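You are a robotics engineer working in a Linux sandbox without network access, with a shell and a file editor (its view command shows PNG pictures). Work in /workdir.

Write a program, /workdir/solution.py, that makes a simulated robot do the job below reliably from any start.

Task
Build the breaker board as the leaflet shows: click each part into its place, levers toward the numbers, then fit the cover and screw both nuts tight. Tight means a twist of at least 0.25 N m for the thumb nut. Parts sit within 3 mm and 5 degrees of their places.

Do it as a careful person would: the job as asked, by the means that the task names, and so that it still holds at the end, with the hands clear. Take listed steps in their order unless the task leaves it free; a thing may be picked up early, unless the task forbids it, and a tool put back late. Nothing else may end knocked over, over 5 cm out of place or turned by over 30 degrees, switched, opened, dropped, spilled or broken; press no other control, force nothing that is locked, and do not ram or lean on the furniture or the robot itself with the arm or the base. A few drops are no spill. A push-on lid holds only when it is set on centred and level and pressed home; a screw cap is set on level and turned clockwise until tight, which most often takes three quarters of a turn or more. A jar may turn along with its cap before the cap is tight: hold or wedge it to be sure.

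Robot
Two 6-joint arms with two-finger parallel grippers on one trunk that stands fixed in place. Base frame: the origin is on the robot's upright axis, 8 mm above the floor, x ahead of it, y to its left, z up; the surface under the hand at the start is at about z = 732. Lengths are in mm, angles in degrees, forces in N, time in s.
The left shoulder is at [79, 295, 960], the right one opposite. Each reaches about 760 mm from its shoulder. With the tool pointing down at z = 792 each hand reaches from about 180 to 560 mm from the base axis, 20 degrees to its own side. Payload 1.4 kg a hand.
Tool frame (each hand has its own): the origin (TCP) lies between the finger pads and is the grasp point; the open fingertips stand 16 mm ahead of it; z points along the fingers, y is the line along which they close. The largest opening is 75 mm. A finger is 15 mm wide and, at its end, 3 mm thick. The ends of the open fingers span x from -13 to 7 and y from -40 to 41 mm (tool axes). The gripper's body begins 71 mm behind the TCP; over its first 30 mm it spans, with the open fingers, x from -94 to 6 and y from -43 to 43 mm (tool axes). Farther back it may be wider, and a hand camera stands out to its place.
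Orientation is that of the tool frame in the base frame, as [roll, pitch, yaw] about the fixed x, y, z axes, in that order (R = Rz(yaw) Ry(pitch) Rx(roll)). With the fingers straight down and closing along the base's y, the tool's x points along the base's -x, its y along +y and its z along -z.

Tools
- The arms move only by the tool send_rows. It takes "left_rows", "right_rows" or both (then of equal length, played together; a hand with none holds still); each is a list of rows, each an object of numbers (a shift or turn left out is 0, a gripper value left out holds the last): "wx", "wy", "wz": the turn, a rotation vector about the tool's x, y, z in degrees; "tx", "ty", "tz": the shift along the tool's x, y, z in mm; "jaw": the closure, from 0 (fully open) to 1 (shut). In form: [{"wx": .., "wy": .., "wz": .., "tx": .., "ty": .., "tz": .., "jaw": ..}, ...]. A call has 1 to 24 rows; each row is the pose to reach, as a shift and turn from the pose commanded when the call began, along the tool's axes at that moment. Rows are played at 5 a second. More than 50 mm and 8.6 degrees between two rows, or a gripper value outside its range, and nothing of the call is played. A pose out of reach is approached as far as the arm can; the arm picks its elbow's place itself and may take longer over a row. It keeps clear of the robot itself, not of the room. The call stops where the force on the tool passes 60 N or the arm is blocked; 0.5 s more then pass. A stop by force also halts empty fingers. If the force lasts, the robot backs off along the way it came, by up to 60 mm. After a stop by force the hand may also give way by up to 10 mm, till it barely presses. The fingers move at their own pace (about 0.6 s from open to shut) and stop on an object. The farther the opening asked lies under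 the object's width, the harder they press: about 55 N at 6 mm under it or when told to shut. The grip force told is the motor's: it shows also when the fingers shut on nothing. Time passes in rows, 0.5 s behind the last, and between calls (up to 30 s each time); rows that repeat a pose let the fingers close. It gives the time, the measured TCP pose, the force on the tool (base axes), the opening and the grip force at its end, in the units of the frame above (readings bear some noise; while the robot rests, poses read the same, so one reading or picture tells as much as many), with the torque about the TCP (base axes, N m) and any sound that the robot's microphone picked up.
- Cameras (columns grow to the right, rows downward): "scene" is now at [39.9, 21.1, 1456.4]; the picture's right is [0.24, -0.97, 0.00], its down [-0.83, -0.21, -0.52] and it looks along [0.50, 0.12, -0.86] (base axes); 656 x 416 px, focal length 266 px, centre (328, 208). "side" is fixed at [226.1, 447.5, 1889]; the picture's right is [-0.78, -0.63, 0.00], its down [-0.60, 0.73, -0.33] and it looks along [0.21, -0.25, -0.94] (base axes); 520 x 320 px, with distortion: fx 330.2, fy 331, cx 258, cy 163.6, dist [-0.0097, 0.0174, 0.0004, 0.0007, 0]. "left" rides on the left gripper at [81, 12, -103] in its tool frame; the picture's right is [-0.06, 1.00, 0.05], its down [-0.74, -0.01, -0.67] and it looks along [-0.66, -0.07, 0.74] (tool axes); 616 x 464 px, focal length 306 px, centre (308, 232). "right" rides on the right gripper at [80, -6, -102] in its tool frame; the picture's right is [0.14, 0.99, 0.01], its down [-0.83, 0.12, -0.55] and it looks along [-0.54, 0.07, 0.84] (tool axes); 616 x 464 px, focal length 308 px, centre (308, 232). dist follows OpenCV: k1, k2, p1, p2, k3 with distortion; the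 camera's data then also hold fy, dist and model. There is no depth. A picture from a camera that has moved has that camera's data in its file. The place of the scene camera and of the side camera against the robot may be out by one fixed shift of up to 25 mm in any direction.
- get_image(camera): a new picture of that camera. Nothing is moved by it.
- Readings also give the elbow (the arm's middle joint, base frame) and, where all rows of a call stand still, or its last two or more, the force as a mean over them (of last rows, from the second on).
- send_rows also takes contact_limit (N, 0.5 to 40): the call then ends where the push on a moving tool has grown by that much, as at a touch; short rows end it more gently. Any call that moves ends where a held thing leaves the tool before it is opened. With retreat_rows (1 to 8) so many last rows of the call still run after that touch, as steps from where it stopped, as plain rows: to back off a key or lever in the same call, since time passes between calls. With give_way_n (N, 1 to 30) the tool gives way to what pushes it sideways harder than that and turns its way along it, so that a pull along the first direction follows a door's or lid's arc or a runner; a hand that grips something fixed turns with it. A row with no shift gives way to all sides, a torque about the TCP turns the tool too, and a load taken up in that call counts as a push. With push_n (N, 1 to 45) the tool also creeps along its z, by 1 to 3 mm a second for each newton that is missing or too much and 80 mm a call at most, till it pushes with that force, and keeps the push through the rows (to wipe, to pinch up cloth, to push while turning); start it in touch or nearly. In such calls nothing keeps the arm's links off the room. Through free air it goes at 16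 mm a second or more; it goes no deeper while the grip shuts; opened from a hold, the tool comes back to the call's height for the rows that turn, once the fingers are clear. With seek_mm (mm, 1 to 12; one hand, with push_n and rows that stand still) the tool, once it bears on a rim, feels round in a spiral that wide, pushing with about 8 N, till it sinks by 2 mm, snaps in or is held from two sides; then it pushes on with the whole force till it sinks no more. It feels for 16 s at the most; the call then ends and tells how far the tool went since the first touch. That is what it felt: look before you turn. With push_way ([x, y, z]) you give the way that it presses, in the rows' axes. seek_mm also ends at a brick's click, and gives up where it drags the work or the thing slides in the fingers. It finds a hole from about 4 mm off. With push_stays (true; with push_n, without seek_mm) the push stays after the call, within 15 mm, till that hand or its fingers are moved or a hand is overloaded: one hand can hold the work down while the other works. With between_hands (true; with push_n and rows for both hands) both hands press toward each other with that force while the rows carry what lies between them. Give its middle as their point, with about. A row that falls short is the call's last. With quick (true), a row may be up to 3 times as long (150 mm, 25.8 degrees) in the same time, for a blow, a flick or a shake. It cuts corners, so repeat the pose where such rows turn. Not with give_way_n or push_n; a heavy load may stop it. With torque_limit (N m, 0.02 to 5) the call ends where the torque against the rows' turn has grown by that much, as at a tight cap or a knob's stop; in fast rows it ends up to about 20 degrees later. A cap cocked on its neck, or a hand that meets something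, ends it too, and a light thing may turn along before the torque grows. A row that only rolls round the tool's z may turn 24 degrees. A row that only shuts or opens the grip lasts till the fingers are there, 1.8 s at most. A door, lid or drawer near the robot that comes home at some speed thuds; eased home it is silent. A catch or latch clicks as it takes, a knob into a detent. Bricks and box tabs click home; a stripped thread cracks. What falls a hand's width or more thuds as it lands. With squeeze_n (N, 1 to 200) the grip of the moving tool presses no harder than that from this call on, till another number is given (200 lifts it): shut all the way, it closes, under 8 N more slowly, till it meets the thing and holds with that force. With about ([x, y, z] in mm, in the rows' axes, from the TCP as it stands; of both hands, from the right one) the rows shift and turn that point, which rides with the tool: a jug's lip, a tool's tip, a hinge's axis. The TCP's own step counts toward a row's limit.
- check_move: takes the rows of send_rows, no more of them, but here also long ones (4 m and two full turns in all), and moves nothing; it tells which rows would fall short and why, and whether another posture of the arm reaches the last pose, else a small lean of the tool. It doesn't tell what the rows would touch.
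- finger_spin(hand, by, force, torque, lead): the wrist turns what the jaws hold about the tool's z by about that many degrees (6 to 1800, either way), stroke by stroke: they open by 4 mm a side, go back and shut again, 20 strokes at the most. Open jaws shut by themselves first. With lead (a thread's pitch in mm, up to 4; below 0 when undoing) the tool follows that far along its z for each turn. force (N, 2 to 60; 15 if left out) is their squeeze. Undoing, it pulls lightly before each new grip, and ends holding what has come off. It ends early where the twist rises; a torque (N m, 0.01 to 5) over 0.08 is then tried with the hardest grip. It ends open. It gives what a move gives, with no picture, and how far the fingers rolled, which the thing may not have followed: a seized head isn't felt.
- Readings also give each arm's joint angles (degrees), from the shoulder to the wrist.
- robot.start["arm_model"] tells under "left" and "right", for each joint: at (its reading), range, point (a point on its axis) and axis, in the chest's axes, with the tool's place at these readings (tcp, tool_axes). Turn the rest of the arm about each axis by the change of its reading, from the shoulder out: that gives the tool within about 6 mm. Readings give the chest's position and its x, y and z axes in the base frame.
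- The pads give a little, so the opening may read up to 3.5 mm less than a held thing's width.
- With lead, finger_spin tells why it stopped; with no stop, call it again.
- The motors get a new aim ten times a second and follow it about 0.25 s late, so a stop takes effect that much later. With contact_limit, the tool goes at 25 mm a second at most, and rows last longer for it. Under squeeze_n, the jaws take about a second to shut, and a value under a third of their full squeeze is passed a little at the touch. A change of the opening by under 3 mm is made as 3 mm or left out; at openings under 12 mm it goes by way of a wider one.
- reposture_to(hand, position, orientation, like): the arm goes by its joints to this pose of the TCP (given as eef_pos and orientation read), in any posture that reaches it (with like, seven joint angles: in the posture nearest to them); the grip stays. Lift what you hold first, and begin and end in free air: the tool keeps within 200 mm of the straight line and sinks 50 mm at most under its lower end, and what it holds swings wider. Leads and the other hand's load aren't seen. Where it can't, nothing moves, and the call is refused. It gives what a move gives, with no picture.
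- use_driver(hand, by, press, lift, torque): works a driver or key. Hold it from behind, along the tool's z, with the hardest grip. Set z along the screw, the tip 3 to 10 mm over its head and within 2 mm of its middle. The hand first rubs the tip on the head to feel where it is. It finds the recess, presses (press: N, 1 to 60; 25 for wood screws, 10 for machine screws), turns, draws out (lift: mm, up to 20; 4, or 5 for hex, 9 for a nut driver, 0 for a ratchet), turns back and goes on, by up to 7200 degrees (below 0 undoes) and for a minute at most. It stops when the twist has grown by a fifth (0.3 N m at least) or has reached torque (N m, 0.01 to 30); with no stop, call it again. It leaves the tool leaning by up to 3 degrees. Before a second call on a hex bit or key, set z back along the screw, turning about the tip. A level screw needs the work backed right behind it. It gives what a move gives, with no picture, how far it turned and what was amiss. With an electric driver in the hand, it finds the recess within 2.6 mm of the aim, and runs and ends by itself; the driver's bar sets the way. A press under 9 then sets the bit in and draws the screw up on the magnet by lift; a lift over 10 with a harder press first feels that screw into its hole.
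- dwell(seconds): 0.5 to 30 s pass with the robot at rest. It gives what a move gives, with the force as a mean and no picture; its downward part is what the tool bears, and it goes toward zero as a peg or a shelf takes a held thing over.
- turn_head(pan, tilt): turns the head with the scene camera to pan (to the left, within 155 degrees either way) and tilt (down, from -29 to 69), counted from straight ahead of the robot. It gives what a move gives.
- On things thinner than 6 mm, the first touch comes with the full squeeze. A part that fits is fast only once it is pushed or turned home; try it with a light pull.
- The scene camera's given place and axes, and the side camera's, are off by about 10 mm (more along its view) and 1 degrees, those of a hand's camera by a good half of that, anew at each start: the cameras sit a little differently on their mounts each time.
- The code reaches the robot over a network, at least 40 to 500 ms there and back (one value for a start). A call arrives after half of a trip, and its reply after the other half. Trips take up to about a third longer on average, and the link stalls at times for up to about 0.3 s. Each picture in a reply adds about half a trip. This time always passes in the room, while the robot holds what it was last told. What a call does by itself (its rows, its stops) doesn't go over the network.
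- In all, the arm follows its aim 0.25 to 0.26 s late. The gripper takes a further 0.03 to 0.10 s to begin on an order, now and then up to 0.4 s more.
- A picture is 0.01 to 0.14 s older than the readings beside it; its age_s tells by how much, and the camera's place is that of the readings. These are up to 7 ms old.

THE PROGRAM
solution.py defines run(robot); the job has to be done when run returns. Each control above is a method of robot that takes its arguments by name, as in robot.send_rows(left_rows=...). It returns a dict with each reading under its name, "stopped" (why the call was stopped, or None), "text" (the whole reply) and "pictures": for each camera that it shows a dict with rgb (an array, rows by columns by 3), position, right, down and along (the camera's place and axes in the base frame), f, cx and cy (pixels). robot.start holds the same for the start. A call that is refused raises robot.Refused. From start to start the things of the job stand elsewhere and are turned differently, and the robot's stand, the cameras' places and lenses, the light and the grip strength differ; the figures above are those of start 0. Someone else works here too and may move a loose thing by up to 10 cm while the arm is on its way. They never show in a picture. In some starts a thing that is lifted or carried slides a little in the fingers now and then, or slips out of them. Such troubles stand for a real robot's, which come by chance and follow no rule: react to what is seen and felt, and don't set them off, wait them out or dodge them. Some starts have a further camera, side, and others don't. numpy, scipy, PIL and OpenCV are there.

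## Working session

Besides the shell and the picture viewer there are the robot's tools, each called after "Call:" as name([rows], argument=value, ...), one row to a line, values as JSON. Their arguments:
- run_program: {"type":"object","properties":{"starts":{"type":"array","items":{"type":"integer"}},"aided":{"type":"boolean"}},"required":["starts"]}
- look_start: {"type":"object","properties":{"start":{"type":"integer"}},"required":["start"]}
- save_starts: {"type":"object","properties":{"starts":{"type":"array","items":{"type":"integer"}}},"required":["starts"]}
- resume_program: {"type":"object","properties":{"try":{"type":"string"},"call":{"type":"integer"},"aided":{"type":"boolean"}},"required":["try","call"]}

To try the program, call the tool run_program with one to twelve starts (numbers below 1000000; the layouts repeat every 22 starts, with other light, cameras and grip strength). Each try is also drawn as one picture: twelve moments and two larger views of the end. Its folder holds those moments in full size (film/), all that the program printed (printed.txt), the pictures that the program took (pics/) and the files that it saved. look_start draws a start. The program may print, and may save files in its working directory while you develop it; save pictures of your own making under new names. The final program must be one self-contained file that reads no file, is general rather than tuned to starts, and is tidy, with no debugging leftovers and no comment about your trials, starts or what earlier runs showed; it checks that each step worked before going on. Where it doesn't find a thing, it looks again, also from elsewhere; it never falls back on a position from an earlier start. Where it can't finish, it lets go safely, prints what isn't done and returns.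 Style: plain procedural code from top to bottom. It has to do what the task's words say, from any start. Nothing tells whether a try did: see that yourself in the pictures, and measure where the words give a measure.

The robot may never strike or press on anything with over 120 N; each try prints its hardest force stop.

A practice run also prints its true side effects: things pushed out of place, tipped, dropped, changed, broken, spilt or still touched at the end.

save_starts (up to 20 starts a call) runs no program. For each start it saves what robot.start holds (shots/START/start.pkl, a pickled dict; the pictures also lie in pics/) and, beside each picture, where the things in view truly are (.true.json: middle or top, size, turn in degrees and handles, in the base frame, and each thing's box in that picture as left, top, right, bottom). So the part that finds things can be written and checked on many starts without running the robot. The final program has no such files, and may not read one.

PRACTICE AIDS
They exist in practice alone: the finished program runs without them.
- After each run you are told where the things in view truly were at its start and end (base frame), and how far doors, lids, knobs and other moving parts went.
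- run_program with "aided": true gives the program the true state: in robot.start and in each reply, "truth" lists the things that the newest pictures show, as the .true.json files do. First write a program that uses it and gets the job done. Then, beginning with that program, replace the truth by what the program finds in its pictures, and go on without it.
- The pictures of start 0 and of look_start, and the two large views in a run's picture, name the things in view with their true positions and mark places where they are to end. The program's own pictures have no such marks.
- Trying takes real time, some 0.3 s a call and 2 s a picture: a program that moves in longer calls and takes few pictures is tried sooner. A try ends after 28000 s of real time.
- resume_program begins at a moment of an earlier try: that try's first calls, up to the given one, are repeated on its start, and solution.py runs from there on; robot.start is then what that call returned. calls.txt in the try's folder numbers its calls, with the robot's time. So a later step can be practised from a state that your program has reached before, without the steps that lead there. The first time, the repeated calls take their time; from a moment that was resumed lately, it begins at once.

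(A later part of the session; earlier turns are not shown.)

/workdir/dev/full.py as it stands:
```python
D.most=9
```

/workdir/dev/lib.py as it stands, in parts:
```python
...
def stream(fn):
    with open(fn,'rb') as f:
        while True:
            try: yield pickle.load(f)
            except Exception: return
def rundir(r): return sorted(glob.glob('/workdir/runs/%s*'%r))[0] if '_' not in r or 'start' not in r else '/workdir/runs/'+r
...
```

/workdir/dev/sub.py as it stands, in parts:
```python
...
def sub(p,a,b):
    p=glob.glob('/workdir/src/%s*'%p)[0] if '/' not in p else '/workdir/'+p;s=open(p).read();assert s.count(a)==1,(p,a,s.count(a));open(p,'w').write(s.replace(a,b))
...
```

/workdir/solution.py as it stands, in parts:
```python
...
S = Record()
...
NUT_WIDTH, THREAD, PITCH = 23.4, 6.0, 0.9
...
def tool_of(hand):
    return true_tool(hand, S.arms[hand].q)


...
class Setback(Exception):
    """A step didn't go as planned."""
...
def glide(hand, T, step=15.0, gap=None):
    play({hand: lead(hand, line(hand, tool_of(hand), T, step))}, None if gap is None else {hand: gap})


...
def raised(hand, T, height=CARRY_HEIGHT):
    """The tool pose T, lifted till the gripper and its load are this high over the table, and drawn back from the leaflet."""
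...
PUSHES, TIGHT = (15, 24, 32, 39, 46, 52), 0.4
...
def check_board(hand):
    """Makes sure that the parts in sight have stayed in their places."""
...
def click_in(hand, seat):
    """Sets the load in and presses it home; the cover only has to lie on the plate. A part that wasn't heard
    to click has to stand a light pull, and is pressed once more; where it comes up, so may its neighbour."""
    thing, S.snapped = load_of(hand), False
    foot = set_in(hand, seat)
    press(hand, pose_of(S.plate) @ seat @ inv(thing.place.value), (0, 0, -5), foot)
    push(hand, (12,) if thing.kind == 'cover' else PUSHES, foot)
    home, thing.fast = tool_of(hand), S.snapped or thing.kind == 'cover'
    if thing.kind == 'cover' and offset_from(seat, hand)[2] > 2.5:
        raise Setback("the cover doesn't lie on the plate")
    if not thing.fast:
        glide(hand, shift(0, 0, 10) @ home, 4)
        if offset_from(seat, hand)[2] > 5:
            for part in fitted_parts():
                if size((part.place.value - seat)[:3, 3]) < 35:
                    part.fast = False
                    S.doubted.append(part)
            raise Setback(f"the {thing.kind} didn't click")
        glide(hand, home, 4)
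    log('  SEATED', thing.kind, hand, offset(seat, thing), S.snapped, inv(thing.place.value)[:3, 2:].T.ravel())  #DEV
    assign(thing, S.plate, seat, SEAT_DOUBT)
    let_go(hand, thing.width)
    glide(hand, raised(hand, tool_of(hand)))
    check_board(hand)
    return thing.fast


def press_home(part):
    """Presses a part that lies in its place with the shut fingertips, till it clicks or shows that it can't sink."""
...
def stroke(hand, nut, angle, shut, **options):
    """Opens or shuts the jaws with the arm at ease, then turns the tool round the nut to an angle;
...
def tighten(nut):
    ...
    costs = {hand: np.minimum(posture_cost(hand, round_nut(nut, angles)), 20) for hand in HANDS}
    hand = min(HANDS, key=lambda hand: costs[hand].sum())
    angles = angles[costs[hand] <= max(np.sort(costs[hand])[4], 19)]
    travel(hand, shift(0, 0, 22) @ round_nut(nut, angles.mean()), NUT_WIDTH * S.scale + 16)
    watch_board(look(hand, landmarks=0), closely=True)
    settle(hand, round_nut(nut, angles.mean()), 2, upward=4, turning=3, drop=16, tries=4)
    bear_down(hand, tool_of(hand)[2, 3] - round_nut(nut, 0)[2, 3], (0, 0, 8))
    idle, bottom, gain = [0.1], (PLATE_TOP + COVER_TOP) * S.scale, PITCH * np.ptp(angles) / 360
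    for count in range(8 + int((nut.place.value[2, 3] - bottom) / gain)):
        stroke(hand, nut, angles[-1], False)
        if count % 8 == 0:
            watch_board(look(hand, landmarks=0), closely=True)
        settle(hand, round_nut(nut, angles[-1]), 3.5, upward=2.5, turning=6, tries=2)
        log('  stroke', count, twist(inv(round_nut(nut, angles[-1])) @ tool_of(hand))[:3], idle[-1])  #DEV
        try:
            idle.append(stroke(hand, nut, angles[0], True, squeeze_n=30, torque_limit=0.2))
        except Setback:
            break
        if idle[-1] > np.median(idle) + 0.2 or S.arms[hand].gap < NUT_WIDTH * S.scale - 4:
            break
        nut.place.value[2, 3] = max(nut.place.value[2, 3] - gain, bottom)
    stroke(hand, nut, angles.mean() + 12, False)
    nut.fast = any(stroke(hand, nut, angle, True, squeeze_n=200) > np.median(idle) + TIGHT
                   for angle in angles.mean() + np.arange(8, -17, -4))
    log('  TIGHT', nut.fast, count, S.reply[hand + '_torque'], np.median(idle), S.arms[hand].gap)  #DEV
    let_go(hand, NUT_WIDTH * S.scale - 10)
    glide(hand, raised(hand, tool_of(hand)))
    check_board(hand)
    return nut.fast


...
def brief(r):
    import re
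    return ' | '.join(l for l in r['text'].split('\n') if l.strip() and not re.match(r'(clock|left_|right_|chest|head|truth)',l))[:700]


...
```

```bash
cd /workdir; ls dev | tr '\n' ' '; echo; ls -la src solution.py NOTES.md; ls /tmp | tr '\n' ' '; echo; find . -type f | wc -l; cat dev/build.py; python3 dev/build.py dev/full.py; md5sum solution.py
```

```text
P.json armerr.py base0.py bench.py build.py cover.py det.py dims.py e1.py e2.py e3.py e30.py e4.py e5.py e6.py e7.py e8.py fing.py flip.py full.py hooks.py layouts.json lg.sh lib.py maps.py match.py mont.py off0.py par.py pl.sh plan.py replay.py res.sh s2.sh show.py sm.py sub.py surv.py tm.py tr.py 
-rw-r--r-- 1 agent agent   8761 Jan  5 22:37 NOTES.md
-rw-r--r-- 1 agent agent 122428 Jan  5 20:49 solution.py

src:
total 152
drwxr-xr-x 2 agent agent  4096 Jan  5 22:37 .
drwxr-xr-x 9 agent agent  4096 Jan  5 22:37 ..
-rw-r--r-- 1 agent agent  5312 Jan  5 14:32 10_geometry.py
-rw-r--r-- 1 agent agent  4116 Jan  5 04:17 20_shapes.py
-rw-r--r-- 1 agent agent  6314 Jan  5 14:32 25_parts.py
-rw-r--r-- 1 agent agent 12469 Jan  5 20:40 30_vision.py
-rw-r--r-- 1 agent agent 10029 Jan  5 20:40 40_estimate.py
-rw-r--r-- 1 agent agent 11022 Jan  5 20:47 45_finding.py
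-rw-r--r-- 1 agent agent  7709 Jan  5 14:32 50_motion.py
-rw-r--r-- 1 agent agent 24921 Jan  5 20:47 60_planning.py
-rw-r--r-- 1 agent agent  9979 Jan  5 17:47 70_handling.py
-rw-r--r-- 1 agent agent 11132 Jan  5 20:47 75_fitting.py
-rw-r--r-- 1 agent agent  8497 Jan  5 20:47 78_survey.py
-rw-r--r-- 1 agent agent  3524 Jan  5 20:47 80_job.py
-rw-r--r-- 1 agent agent  2093 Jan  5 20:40 90_begin.py
30_old.py P.json a.png a.py a.txt all.txt b.png b.py b.txt bash_jobs.1000 bash_tool_1247521c-3147-4a62-abf8-41a74c349e70 e.py ed.py line_io_timeout_responses o1 o2 obs.pkl res.pkl res.py src_042 src_before_tidy t.py 
11446
import sys,glob,re
# build.py final | build.py <experiment file or ->
src=''.join(open(f).read().rstrip('\n')+'\n\n\n' for f in sorted(glob.glob('/workdir/src/*.py')))
if sys.argv[1]=='final': src=''.join(l for l in src.splitlines(True) if '#DEV' not in l).rstrip('\n')+'\n'
else: src+=open('/workdir/dev/hooks.py').read()+open(sys.argv[1]).read()
compile(src,'solution.py','exec');open('/workdir/solution.py','w').write(src);print(len(src.splitlines()),'lines')
2518 lines
ca5080c752dfa36c234714d4e882391c  solution.py
```

```bash
cd /workdir && find runs -type f \( -name 'p[0-9]*.pkl' -o -name 'p[0-9]*.jpg' -o -name 'cp*.pkl' \) -delete; du -sh runs shots; find . -type f | wc -l; grep -h "TIGHT" runs/03[01]_*/log.txt | cut -c1-120; ls runs/031_start75; cat dev/sm.py dev/show.py dev/lib.py dev/sub.py dev/pl.sh
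```

```text
119M	runs
104M	shots
720
[1052 1653/1945]   TIGHT True 26 [0.2, 0.21, 0.57] 0.07 24.6
[1202 1945/2405]   TIGHT True 26 [0.14, 0.3, 0.56] 0.09 23.9
[1172 2044/2387]   TIGHT True 30 [0.16, 0.2, 0.57] 0.09 22.8
[1331 2369/2902]   TIGHT False 29 [0.2, 0.14, 0.12] 0.095 0.0
[1354 2407/2955]   TIGHT True 0 [-0.15, -0.23, 0.55] 0.1 22.8
[1173 2110/2553]   TIGHT False 36 [0.05, 0.08, 0.42] 0.09 21.1
[1188 2135/2595]   TIGHT True 0 [0.17, -0.07, 0.56] 0.1 21.8
[1499 2721/3485]   TIGHT False 0 [0.07, -0.03, 0.45] 0.1 21.1
[1518 2756/3540]   TIGHT True 0 [0.0, -0.04, 0.54] 0.1 21.8
[1384 2043/2520]   TIGHT True 35 [0.07, 0.22, 0.53] 0.11 25.9
[1542 2367/3065]   TIGHT True 36 [0.26, -0.07, 0.65] 0.11 25.0
[1094 1673/1996]   TIGHT True 33 [-0.14, 0.44, 0.51] 0.09 23.0
[1236 1942/2442]   TIGHT True 33 [0.26, 0.52, 0.57] 0.11 23.0
calls.txt
fits.pkl
log.txt
printed.txt
solution.py
import sys,glob,re
# compact story of a run: only what's unusual unless a 2nd arg is given
for d in sorted(glob.glob('/workdir/runs/%s*'%sys.argv[1])):
    out=[];t=''
    L=open(d+'/log.txt').read().split('\n')
    for l in L:
        m=re.match(r'\[(\d+) (\d+)/(\d+)\]\s+(\S+)(.*)',l)
        if not m:
            if re.match(r'[\w.]+(Error|Exception|error)',l): out.append(l[:150])
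            continue
        n,k,r=m[1],m[4],m[5].strip();t=m[2]+'/'+m[3]
        if k=='PLAN': out.append('|%s@%s'%(r.split(' q[')[0].replace(' ',''),n))
        elif k=='ABOVE': out.append('a')
        elif k=='DOWN': out[-1]+='.'
        elif k=='SETBACK': out.append('<<%s @%s>>'%(r.replace('a move was cut short',''),n))
        elif k=='CUT': out.append('SLIP' if 'left the tool' in r else 'CUT(%s)'%r.split('|',1)[-1][:90] if 'torque' not in r and 'twist' not in r else 'tq')
        elif k=='TIGHT': out.append('T:'+' '.join(r.split()[:2]))
        elif k=='SEATED': out.append('ok' if 'True' in r or 'cover' in r else 'NOSNAP')
        elif k=='HOME': out.append('HOME:'+str('True' in r))
        elif k=='CAUGHT': out.append('CAUGHT')
        elif k=='HEARD': out.append('HEARD')
        elif k=='MISSING?': out.append('MISSING?'+r)
    s=' '.join(out).split('|')
    if len(sys.argv)<3: s=[x for x in s if not re.fullmatch(r'\w+>\S+ |\w+!\S+ a\.{1,3} ok ',x)]
    print('==',d[14:],t,''.join(s))
exec(open('/workdir/dev/lib.py').read())
# show.py run scale cols [crop x0,y0,x1,y1] [raw] pics...
a=sys.argv[1:];d=rundir(a[0]);k=float(a[1]);cols=int(a[2]);a=a[3:];crop=None
if ',' in a[0]: crop=[int(x) for x in a.pop(0).split(',')]
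raw=a[0]=='raw' and a.pop(0)
ids=[j for x in a for j in(range(int(x.split('-')[0]),int(x.split('-')[-1])+1))]
F=[] if raw else [f for f in stream(d+'/fits.pkl') if f[0] in ids];ims=[]
for i in ids:
    im=cv2.imread(d+'/p%04d.jpg'%i)
    if im is None: continue
    im=cv2.resize(cv2.convertScaleAbs(im,alpha=min(1.8,100/np.median(im))),None,fx=k,fy=k,interpolation=cv2.INTER_CUBIC if k>1 else cv2.INTER_AREA)
    for f in F:
        if f[0]==i:
            for p,w in zip(f[3],f[4]): cv2.circle(im,tuple(np.int32(((p+.5)*k-.5)*16)),int(6*k),((0,255,0) if f[2] else (255,255,0)) if w>.15 else (0,0,255),-1,16,4)
    if crop: c=[int(x*k) for x in crop];im=im[c[1]:c[3],c[0]:c[2]].copy()
    cv2.putText(im,str(i),(3,14),0,.5,(0,255,255),1);ims.append(im)
H=max(i.shape[0] for i in ims);W=max(i.shape[1] for i in ims);M=np.zeros((H*-(-len(ims)//cols),W*min(cols,len(ims)),3),'u1')
for n,i in enumerate(ims): M[n//cols*H:n//cols*H+i.shape[0],n%cols*W:n%cols*W+i.shape[1]]=i
cv2.imwrite('/workdir/v/a.png',M)
import glob,pickle,sys,os
os.environ['OMP_NUM_THREADS']=os.environ['OPENBLAS_NUM_THREADS']='1'
for f in sorted(glob.glob('/workdir/src/*.py'))+['/workdir/dev/hooks.py']: exec(compile(open(f).read(),f,'exec'))
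def log(*a): print(*a)
def stream(fn):
    with open(fn,'rb') as f:
        while True:
            try: yield pickle.load(f)
            except Exception: return
def rundir(r): return sorted(glob.glob('/workdir/runs/%s*'%r))[0] if '_' not in r or 'start' not in r else '/workdir/runs/'+r
def read_pose(r,h): return pose(r[h+'_eef_pos'],Rotation.from_euler('xyz',r[h+'_orientation'],degrees=True).as_matrix())
S.shapes=make_shapes()
def restore(run,i):
    d=rundir(run);h,rec,st=pickle.load(open(d+'/p%04d.pkl'%i,'rb'));vars(S).update(st);S.grips={};S.lane=np.zeros(GRID,np.uint8)
    for t in S.things: t.shape=S.shapes[t.kind]
    for a in S.arms.values(): vars(a).setdefault('tints',[])
    D.pics=i;D.truth=rec['truth'];return take_view(h,dict(rec['data'],rgb=cv2.imread(d+'/p%04d.jpg'%i)[...,::-1]))
FITS=[]
def note_fit(view,thing,fit,found):
    if fit is None: print('  fit',D.pics,thing.kind,None);return
    print('  fit',D.pics,thing.kind,'OK' if found else 'no','m%.2f n%d s%.1f'%(fit.match,fit.count,fit.strain),np.round(twist(inv(seen_from(view,thing)[0])@fit.T),1));FITS.append(fit)
def overlay(v,fits,k=2,crop=None):
    im=cv2.resize(cv2.convertScaleAbs(v.rgb[...,::-1],alpha=min(1.8,110/v.table[2])),None,fx=k,fy=k,interpolation=cv2.INTER_CUBIC)
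    for f in fits:
        for p,w in zip(f.edges.pixel,f.weight): cv2.circle(im,tuple(np.int32(((p+.5)*k-.5)*16)),int(7*k),(0,255,0) if w>.15 else (0,0,255),-1,16,4)
    return im if crop is None else im[int(crop[1]*k):int(crop[3]*k),int(crop[0]*k):int(crop[2]*k)]
import glob
def sub(p,a,b):
    p=glob.glob('/workdir/src/%s*'%p)[0] if '/' not in p else '/workdir/'+p;s=open(p).read();assert s.count(a)==1,(p,a,s.count(a));open(p,'w').write(s.replace(a,b))
def redef(p,name,new):
    import re
    p=glob.glob('/workdir/src/%s*'%p)[0];s=open(p).read();m=re.search(r'^def %s\(.*?(?=^\S|\Z)'%name,s,re.S|re.M);assert m,name
    open(p,'w').write((s[:m.start()]+(new.strip('\n')+'\n\n\n' if new else '')+s[m.end():]).rstrip('\n')+'\n')
(python3 dev/plan.py v/a.png 0 1 2 3 4 5 6 7 8 9 10 & python3 dev/plan.py v/b.png 11 12 13 14 15 16 17 18 19 20 21; wait) 2>&1 | sort -n | cut -c1-420
```

```bash
cd /workdir && cat > /tmp/e.py <<'EOF'
exec(open('/workdir/dev/sub.py').read())
sub('75',"range(8 + int((nut.place.value[2, 3] - bottom) / gain)):","range(8 + int(max(nut.place.value[2, 3] - bottom, 0) / gain)):")
sub('75',"""    nut.fast = any(stroke(hand, nut, angle, True, squeeze_n=200) > np.median(idle) + TIGHT
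                   for angle in angles.mean() + np.arange(8, -17, -4))
""","""    stiff = any(stroke(hand, nut, angle, True, squeeze_n=200) > np.median(idle) + TIGHT
                for angle in angles.mean() + np.arange(8, -17, -4))
    gripped = S.arms[hand].gap > NUT_WIDTH / 2
    nut.fast = stiff and gripped
""")
sub('75',"""    glide(hand, raised(hand, tool_of(hand)))
    check_board(hand)
    return nut.fast""","""    glide(hand, raised(hand, tool_of(hand)))
    if count == 0 and not gripped:
        S.doubted.append(nut)
        raise Setback("the nut isn't on its stud")
    check_board(hand)
    return nut.fast""")
EOF
python3 /tmp/e.py
cat > dev/chk.py <<'EOF'
import ast,re,builtins,collections
s=open('/workdir/solution.py').read();t=ast.parse(s)
used=collections.Counter(n.id for n in ast.walk(t) if isinstance(n,ast.Name) and isinstance(n.ctx,ast.Load))
top=set()
for n in t.body:
    if isinstance(n,(ast.FunctionDef,ast.ClassDef)): top.add(n.name)
    elif isinstance(n,(ast.Import,ast.ImportFrom)): top|={(a.asname or a.name).split('.')[0] for a in n.names}
    else: top|={x.id for x in ast.walk(n) if isinstance(x,ast.Name) and isinstance(x.ctx,ast.Store)}
print('unused',sorted(top-set(used)-{'run'}))
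for f in t.body:
    if isinstance(f,ast.FunctionDef):
        loc={x.id for x in ast.walk(f) if isinstance(x,ast.Name) and isinstance(x.ctx,ast.Store)}|{x.arg for x in ast.walk(f) if isinstance(x,ast.arg)}|{x.name for x in ast.walk(f) if isinstance(x,(ast.FunctionDef,ast.ExceptHandler))}
        ld={x.id for x in ast.walk(f) if isinstance(x,ast.Name) and isinstance(x.ctx,ast.Load)}
        if ld-loc-top-set(dir(builtins)): print('undefined in',f.name,ld-loc-top-set(dir(builtins)))
        if loc-ld-{'_',f.name,None}: print('unused in',f.name,loc-ld-{'_',f.name,None})
print('leftovers',re.findall(r'#DEV|\blog\(|open\(|pickle|truth|imwrite',s),'lines',len(s.splitlines()),'longest',max(map(len,s.splitlines())))
EOF
cat > dev/calls.py <<'EOF'
exec(open('/workdir/dev/lib.py').read())
d=rundir(sys.argv[1]);h=sys.argv[2];a,b=map(int,sys.argv[3:5])
for c in stream(d+'/calls.pkl'):
    if a<=c['n']<=b:
        r=c['reply'];print(c['n'],c['name'][:6],{k:(len(v) if 'rows' in k else v) for k,v in c['args'].items() if k not in('position','orientation','like')},r.get(h+'_eef_pos'),'F',r.get(h+'_wrist_force'),'gap',r.get(h+'_finger_gap'),brief(r)[:110])
EOF
python3 dev/build.py final && python3 dev/chk.py; python3 dev/build.py dev/full.py
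```

```text
2412 lines
unused []
leftovers [] lines 2412 longest 130
2523 lines
```

Call:
run_program(starts=[454418,1071,610001,610002])

```text
start 454418: the program ran to its end; ended at 2694 s after 1496 calls; force stops 0; side effects: none; picture: runs/048_start454418/film.png
truly, at the start (base frame, mm): breaker board back plate middle [523.0, -26.0, 783.0], turned -93.0 degrees; breaker board cover middle [577.0, 348.0, 781.0], turned -83.0 degrees; main switch middle [296.0, 295.0, 767.0], turned -150.0 degrees; earth leakage unit middle [744.0, -253.0, 767.0], turned 94.0 degrees; surge arrester middle [346.0, -299.0, 784.0], turned -69.0 degrees; stove circuit breaker middle [421.0, 360.0, 784.0], turned 69.0 degrees; geyser circuit breaker middle [374.0, 238.0, 784.0], turned 97.0 degrees; plug circuit breaker middle [553.0, -257.0, 784.0], turned -104.0 degrees; plug circuit breaker middle [445.0, -327.0, 784.0], turned -100.0 degrees; light circuit breaker middle [687.0, -337.0, 784.0], turned 104.0 degrees; light circuit breaker middle [520.0, -207.0, 784.0], turned 76.0 degrees; blanking module middle [294.0, 396.0, 758.0], turned -101.0 degrees; neutral bar middle [309.0, 158.0, 755.0], turned -9.0 degrees; earth bar middle [341.0, -95.0, 755.0], turned -4.0 degrees; thumb nut middle [375.0, -177.0, 756.0], turned -17.0 degrees; thumb nut middle [421.0, 6.0, 756.0], turned 31.0 degrees
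truly, at the end (base frame, mm): breaker board back plate middle [379.0, 6.0, 783.0], turned -97.0 degrees; breaker board cover middle [379.0, 7.0, 787.0], turned -97.0 degrees; main switch middle [379.0, 101.0, 791.0], turned -97.0 degrees; earth leakage unit middle [375.0, 64.0, 791.0], turned -97.0 degrees; surge arrester middle [371.0, 35.0, 791.0], turned -97.0 degrees; stove circuit breaker middle [369.0, 17.0, 791.0], turned -97.0 degrees; geyser circuit breaker middle [367.0, -2.0, 791.0], turned -98.0 degrees; plug circuit breaker middle [362.0, -39.0, 791.0], turned -97.0 degrees; plug circuit breaker middle [364.0, -21.0, 791.0], turned -97.0 degrees; light circuit breaker middle [358.0, -77.0, 791.0], turned -97.0 degrees; light circuit breaker middle [360.0, -58.0, 791.0], turned -97.0 degrees; blanking module middle [355.0, -96.0, 787.0], turned 83.0 degrees; earth bar middle [419.0, -56.0, 768.0], turned 83.0 degrees; thumb nut middle [384.0, 135.0, 809.0], turned -2.0 degrees; thumb nut middle [352.0, -120.0, 809.0], turned 107.0 degrees
The board is built.

start 1071: the program ran to its end; ended at 2518 s after 1331 calls; force stops 0; side effects: none; picture: runs/048_start1071/film.png
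truly, at the start (base frame, mm): breaker board back plate middle [557.0, -38.0, 771.0], turned -89.0 degrees; breaker board cover middle [824.0, 353.0, 769.0], turned 68.0 degrees; main switch middle [675.0, -434.0, 755.0], turned -28.0 degrees; earth leakage unit middle [333.0, 439.0, 755.0], turned -130.0 degrees; surge arrester middle [509.0, -431.0, 772.0], turned -106.0 degrees; stove circuit breaker middle [526.0, 259.0, 772.0], turned -121.0 degrees; geyser circuit breaker middle [421.0, -461.0, 772.0], turned 57.0 degrees; plug circuit breaker middle [480.0, -241.0, 772.0], turned 57.0 degrees; plug circuit breaker middle [399.0, -329.0, 772.0], turned 43.0 degrees; light circuit breaker middle [382.0, 143.0, 772.0], turned -72.0 degrees; light circuit breaker middle [541.0, -305.0, 772.0], turned 97.0 degrees; blanking module middle [589.0, 410.0, 745.0], turned 175.0 degrees; neutral bar middle [424.0, -79.0, 742.0], turned -98.0 degrees; earth bar middle [239.0, -234.0, 742.0], turned -35.0 degrees; thumb nut middle [364.0, -191.0, 744.0], turned -123.0 degrees; thumb nut middle [426.0, 17.0, 744.0], turned -20.0 degrees
truly, at the end (base frame, mm): breaker board back plate middle [344.0, 16.0, 771.0], turned -102.0 degrees; breaker board cover middle [344.0, 17.0, 775.0], turned -101.0 degrees; main switch middle [352.0, 113.0, 779.0], turned -102.0 degrees; earth leakage unit middle [344.0, 75.0, 779.0], turned -102.0 degrees; surge arrester middle [338.0, 47.0, 779.0], turned -102.0 degrees; stove circuit breaker middle [334.0, 28.0, 779.0], turned -102.0 degrees; geyser circuit breaker middle [330.0, 9.0, 779.0], turned -102.0 degrees; plug circuit breaker middle [323.0, -28.0, 779.0], turned -102.0 degrees; plug circuit breaker middle [326.0,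 -9.0, 779.0], turned -102.0 degrees; light circuit breaker middle [319.0, -47.0, 779.0], turned -102.0 degrees; light circuit breaker middle [315.0, -66.0, 779.0], turned -101.0 degrees; blanking module middle [311.0, -85.0, 775.0], turned 78.0 degrees; neutral bar middle [402.0, 63.0, 756.0], turned -101.0 degrees; earth bar middle [379.0, -50.0, 756.0], turned 79.0 degrees; thumb nut middle [306.0, -109.0, 798.0], turned 37.0 degrees; thumb nut middle [359.0, 147.0, 798.0], turned -29.0 degrees
The board is built.

start 610001: the program ran to its end; ended at 2311 s after 1519 calls; force stops 0; side effects: none; picture: runs/048_start610001/film.png
truly, at the start (base frame, mm): breaker board back plate middle [512.0, -3.0, 776.0], turned -82.0 degrees; breaker board cover middle [664.0, 334.0, 775.0], turned 155.0 degrees; main switch middle [348.0, 333.0, 761.0], turned -29.0 degrees; earth leakage unit middle [369.0, -245.0, 761.0], turned 75.0 degrees; surge arrester middle [535.0, -294.0, 777.0], turned -119.0 degrees; stove circuit breaker middle [545.0, 170.0, 777.0], turned -90.0 degrees; geyser circuit breaker middle [253.0, -412.0, 777.0], turned -82.0 degrees; plug circuit breaker middle [493.0, -447.0, 777.0], turned -77.0 degrees; plug circuit breaker middle [560.0, -255.0, 777.0], turned 80.0 degrees; light circuit breaker middle [513.0, 247.0, 777.0], turned 77.0 degrees; light circuit breaker middle [562.0, -368.0, 777.0], turned -85.0 degrees; blanking module middle [341.0, 57.0, 751.0], turned 18.0 degrees; neutral bar middle [339.0, -33.0, 749.0], turned 9.0 degrees; earth bar middle [219.0, -17.0, 749.0], turned 83.0 degrees; thumb nut middle [449.0, -514.0, 750.0], turned 116.0 degrees; thumb nut middle [611.0, 187.0, 750.0],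 turned -104.0 degrees
truly, at the end (base frame, mm): breaker board back plate middle [327.0, 7.0, 776.0], turned -88.0 degrees; breaker board cover middle [327.0, 6.0, 780.0], turned -88.0 degrees; main switch middle [313.0, 99.0, 784.0], turned -88.0 degrees; earth leakage unit middle [314.0, 62.0, 784.0], turned -88.0 degrees; surge arrester middle [315.0, 34.0, 784.0], turned -89.0 degrees; stove circuit breaker middle [316.0, 15.0, 784.0], turned -88.0 degrees; geyser circuit breaker middle [316.0, -3.0, 784.0], turned -89.0 degrees; plug circuit breaker middle [317.0, -22.0, 784.0], turned -89.0 degrees; plug circuit breaker middle [317.0, -40.0, 784.0], turned -88.0 degrees; light circuit breaker middle [318.0, -58.0, 784.0], turned -88.0 degrees; light circuit breaker middle [318.0, -77.0, 784.0], turned -88.0 degrees; blanking module middle [319.0, -95.0, 780.0], turned -88.0 degrees; neutral bar middle [371.0, 63.0, 762.0], turned 91.0 degrees; earth bar middle [375.0, -47.0, 762.0], turned 92.0 degrees; thumb nut middle [320.0, -119.0, 802.0], turned -123.0 degrees; thumb nut middle [312.0, 132.0, 802.0], turned -167.0 degrees
The board is built.

start 610002: the program ran to its end; ended at 2297 s after 1333 calls; force stops 0; side effects: none; picture: runs/048_start610002/film.png
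truly, at the start (base frame, mm): breaker board back plate middle [523.0, -26.0, 783.0], turned -93.0 degrees; breaker board cover middle [577.0, 348.0, 781.0], turned -83.0 degrees; main switch middle [296.0, 295.0, 767.0], turned -150.0 degrees; earth leakage unit middle [744.0, -253.0, 767.0], turned 94.0 degrees; surge arrester middle [346.0, -299.0, 784.0], turned -69.0 degrees; stove circuit breaker middle [421.0, 360.0, 784.0], turned 69.0 degrees; geyser circuit breaker middle [374.0, 238.0, 784.0], turned 97.0 degrees; plug circuit breaker middle [553.0, -257.0, 784.0], turned -104.0 degrees; plug circuit breaker middle [445.0, -327.0, 784.0], turned -100.0 degrees; light circuit breaker middle [687.0, -337.0, 784.0], turned 104.0 degrees; light circuit breaker middle [520.0, -207.0, 784.0], turned 76.0 degrees; blanking module middle [294.0, 396.0, 758.0], turned -101.0 degrees; neutral bar middle [309.0, 158.0, 755.0], turned -9.0 degrees; earth bar middle [341.0, -95.0, 755.0], turned -4.0 degrees; thumb nut middle [375.0, -177.0, 756.0], turned -17.0 degrees; thumb nut middle [421.0, 6.0, 756.0], turned 31.0 degrees
truly, at the end (base frame, mm): breaker board back plate middle [379.0, 5.0, 783.0], turned -98.0 degrees; breaker board cover middle [378.0, 5.0, 787.0], turned -98.0 degrees; main switch middle [380.0, 100.0, 791.0], turned -98.0 degrees; earth leakage unit middle [375.0, 63.0, 791.0], turned -98.0 degrees; surge arrester middle [371.0, 35.0, 791.0], turned -98.0 degrees; stove circuit breaker middle [369.0, 16.0, 791.0], turned -98.0 degrees; geyser circuit breaker middle [366.0, -3.0, 791.0], turned -98.0 degrees; plug circuit breaker middle [363.0, -21.0, 791.0], turned -98.0 degrees; plug circuit breaker middle [361.0, -40.0, 791.0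], turned -98.0 degrees; light circuit breaker middle [356.0, -77.0, 791.0], turned -98.0 degrees; light circuit breaker middle [358.0, -59.0, 791.0], turned -98.0 degrees; blanking module middle [353.0, -96.0, 787.0], turned 82.0 degrees; neutral bar middle [433.0, 55.0, 768.0], turned 82.0 degrees; earth bar middle [418.0, -57.0, 768.0], turned 82.0 degrees; thumb nut middle [350.0, -120.0, 809.0], turned 176.0 degrees; thumb nut middle [385.0, 134.0, 809.0], turned 84.0 degrees
The board is built.
```

```bash
cd /workdir; python3 dev/sm.py 048; ls runs/048_start454418/film runs/048_start454418/pics | head -40 | tr '\n' ' '; du -sh runs/048*
```

```text
== 048_start1071 2498/2793 nut>l15:9@90 <<the nut isn't where it was @94>> maiw~r50:9@330 cov~l60:10@906 nut!l0:4@976 a. tq T:True 35 nut!r15:6@1131 a. tq T:True 35
== 048_start454418 2674/3067 earb>r0:25@229 SLIP << @244>> ligb!r22:3@823 SLIP << @837>> ligb>r38:15@868 SLIP << @884>> ligb!r23:4@918 a.... a. ok blan>l38:17@976 SLIP << @991>> nut!r15:7@1113 a. tq T:True 36 nut!r30:13@1283 a. tq T:True 36
== 048_start610001 2297/2874 earb~r30:5@109 neul!r15:11@180 a. a. a. a. a. a. a. a. a. a. a. a. a. a. <<the neutral bar won't go into its place @397>> cov!l0:13@1074 a. a. ok nut!r22:7@1123 a. tq T:True 43 nut!l30:13@1314 a. MISSING?nut SLIP T:True 43
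== 048_start610002 2280/2689 nut!l0:5@923 a. tq T:True 37 nut!r15:7@1116 a. a. tq T:True 36
runs/048_start454418/film: 00_0s.png 01_55s.png 02_147s.png 03_244s.png 04_383s.png 05_594s.png 06_956s.png 07_1177s.png 08_1448s.png 09_1785s.png 10_2197s.png 11_2694s.png  runs/048_start454418/pics: 000_left.json 000_left.png 000_right.json 000_right.png 000_scene.json 000_scene.png 000_side.json 000_side.png 004_left.json 004_left.png 006_left.json 006_left.png 009_left.json 009_left.png 011_left.json 011_left.png 014_left.json 014_left.png 016_left.json 016_left.png 019_left.json 019_left.png 021_left.json 021_left.png 024_right.json 655M	runs/048_start1071
729M	runs/048_start454418
735M	runs/048_start610001
653M	runs/048_start610002
```

View /workdir/runs/048_start454418/film.png

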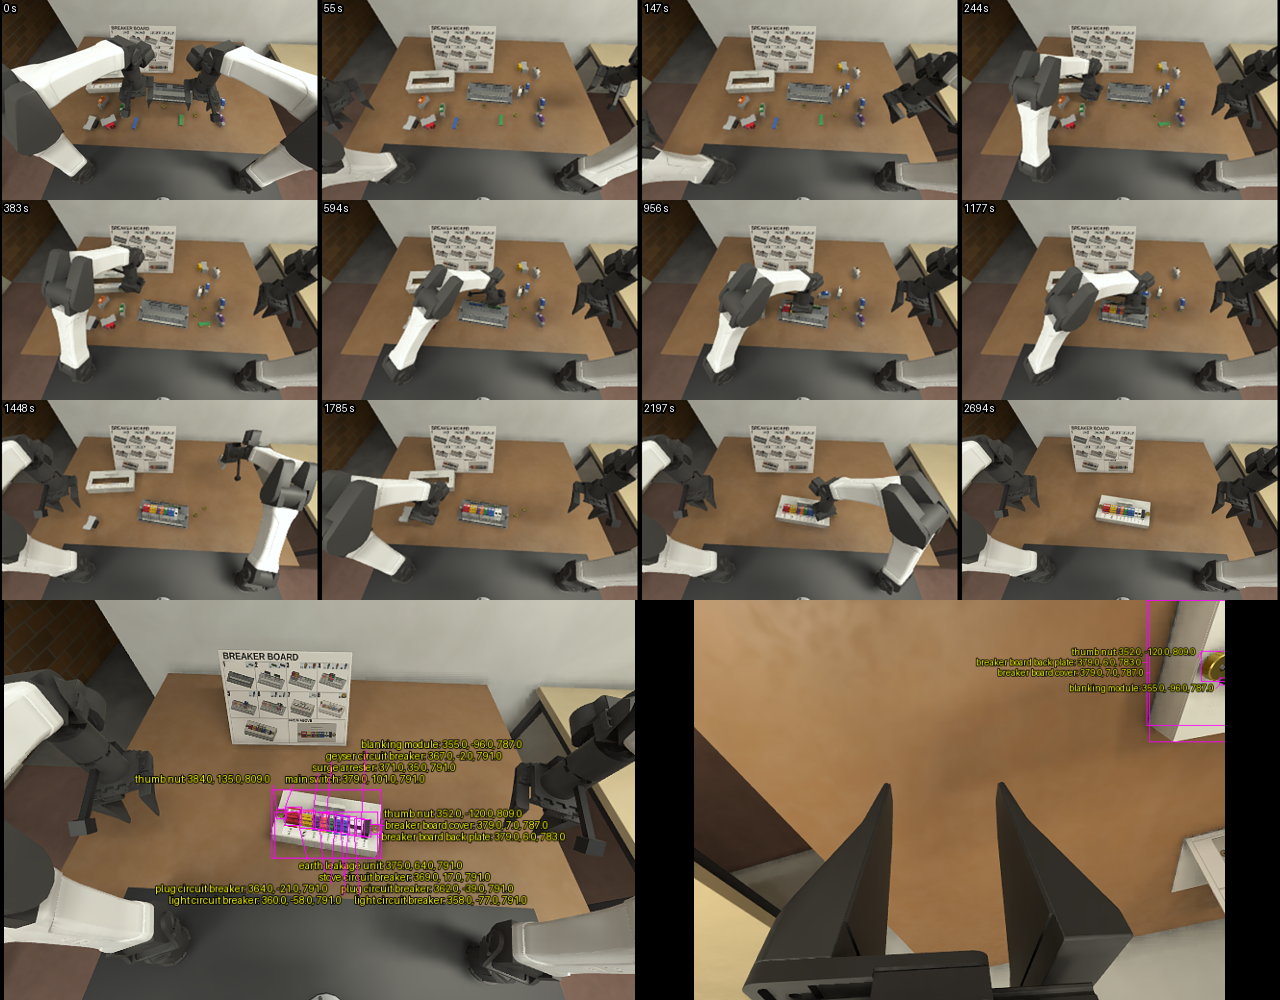

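```bash
cd /workdir; ls -la --time-style=full-iso runs/048_start610001/log.txt runs/048_start1071/log.txt solution.py; grep -n "ABOVE\|DOWN\|PLAN\|held\|SETBACK\|SEATED\|meeting" runs/048_start610001/log.txt | awk -F'[[ ]' '$2>=180 && $2<=470' | cut -c1-170 | head -60
```

```text
-rw-r--r-- 1 agent agent 147874 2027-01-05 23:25:39.813204124 +0000 runs/048_start1071/log.txt
-rw-r--r-- 1 agent agent 173113 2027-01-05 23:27:00.481207526 +0000 runs/048_start610001/log.txt
-rw-r--r-- 1 agent agent 122624 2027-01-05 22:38:18.422119044 +0000 solution.py
183:[180 313/377] PLAN neul!r15:11 q[ 13  28  42  24 -14 -69] at[ 317 -342] toFalse
201:[195 337/396]   held [ 0.95 -0.17  2.85 -0.58  1.77  1.2 ]
202:[195 337/397]   meeting 12.565247094965883 166
216:[217 376/446]   held [ 2.61 -0.21 -1.08  0.07  1.93  0.02]
243:[230 393/467]   ABOVE [0. 0.] [ 1.82  3.   11.17  0.71 -0.71 -0.01] [0.32 0.39]
246:[233 396/472]   DOWN neutral bar left 0 [-0.09  0.36  5.97 -0.12 -0.11  0.33]
267:[244 407/486]   ABOVE [ 1.  -0.3] [ 2.34  2.04  9.54  0.24 -0.24 -0.01] [0.32 0.39]
270:[247 411/492]   DOWN neutral bar left 0 [ 1.73  1.56  7.93 -0.05  0.45  0.49]
291:[258 422/505]   ABOVE [-1.   0.3] [ 1.85  2.97 11.6   0.73 -0.52 -0.12] [0.32 0.38]
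294:[261 425/510]   DOWN neutral bar left 0 [0.8  1.85 8.35 0.41 0.22 0.09]
318:[274 438/526]   ABOVE [2.2  0.41] [ 4.33  3.   10.49 -0.17 -0.57  0.11] [0.32 0.39]
321:[277 442/531]   DOWN neutral bar left 0 [ 4.4   2.59  7.6  -0.11  0.51  0.07]
344:[289 454/547]   ABOVE [-2.2  -0.41] [-0.97  2.2  10.54 -0.09  1.16  0.01] [0.32 0.39]
347:[292 457/552]   DOWN neutral bar left 0 [-1.9   0.2   7.01 -0.13  0.09  0.17]
360:[299 464/560]   ABOVE [0.4 1.2] [ 3.07  4.46 11.62  0.32 -0.96 -0.01] [0.3  0.38]
363:[302 468/566]   DOWN neutral bar left 0 [ 2.64  3.85  8.26  0.27 -0.08  0.95]
374:[308 473/574]   ABOVE [-0.4 -1.2] [ 1.48  0.83 10.83  0.21 -0.   -0.01] [0.31 0.39]
377:[311 477/579]   DOWN neutral bar left 0 [ 0.23 -0.57  6.65 -0.76 -0.31  0.06]
390:[318 484/588]   ABOVE [0. 0.] [ 1.68  3.08 11.54  0.16 -0.65  0.29] [0.31 0.39]
393:[321 487/592]   DOWN neutral bar left 0 [ 0.33  1.72  8.5  -0.09  0.3   0.26]
424:[337 504/619]   ABOVE [ 3.4  -0.39] [ 5.25  1.9  10.8  -0.04 -0.21  0.03] [0.31 0.39]
427:[340 507/623]   DOWN neutral bar left 0 [ 5.49  1.75  7.77 -0.04  0.55  0.08]
438:[346 512/631]   ABOVE [-3.4   0.39] [-1.33  2.89 11.    0.29  0.13 -0.24] [0.31 0.39]
441:[349 516/635]   DOWN neutral bar left 0 [-2.1   1.86  7.75 -0.09  0.82  0.4 ]
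462:[359 525/647]   ABOVE [ 1.8  -1.29] [ 4.06  1.83 11.21 -0.33 -0.39 -0.06] [0.31 0.39]
465:[362 528/652]   DOWN neutral bar left 0 [ 2.64 -0.22  7.07 -0.79 -0.09  0.53]
484:[372 538/664]   ABOVE [-1.8   1.29] [-0.41  3.11 10.35  0.94  0.01  0.06] [0.31 0.4 ]
487:[375 542/669]   DOWN neutral bar left 0 [-0.9   2.22  7.77  0.57  0.82  0.09]
500:[382 548/677]   ABOVE [1.99 1.81] [ 4.36  4.97 11.89  0.34  0.25 -0.1 ] [0.3  0.39]
503:[385 552/683]   DOWN neutral bar left 0 [ 3.39  3.4   7.69 -0.14  0.63 -0.05]
516:[392 559/692]   ABOVE [-1.99 -1.81] [-0.69  0.09  9.27  0.34  0.63  0.04] [0.31 0.4 ]
519:[395 562/696]   DOWN neutral bar left 0 [-1.13 -0.44  6.26 -0.76 -0.96  0.2 ]
520:[397 565/700] SETBACK the neutral bar won't go into its place 
531:[414 590/726] PLAN neul!l8:2 q[-15  28  31  23   3 -29] at[357 205] toFalse
546:[427 605/740]   held [ 0.92  0.18  0.88  1.01  0.06 -0.07]
560:[434 616/753]   ABOVE [0. 0.] [ 1.55  2.38 10.09  0.41 -0.84 -0.28] [0.33 0.38]
563:[437 619/758]   DOWN neutral bar left 0 [-1.29 -0.18  0.76 -0.26  0.56 -0.33]
564:[439 622/761]   SEATED neutral bar left [-0.41  0.22  1.42  0.13  0.07 -0.35] True [-0.13 -0.01 -0.99  0.18  0.21 26.69]
568:[443 626/766] PLAN earb!l0:11 q[ 16  45   3  40   0 -72] at[455 355] toFalse
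582:[456 650/785]   held [ 0.1   0.19  1.83  0.17  0.07 -0.39]
583:[456 650/785]   meeting 12.007124879715978 214
```

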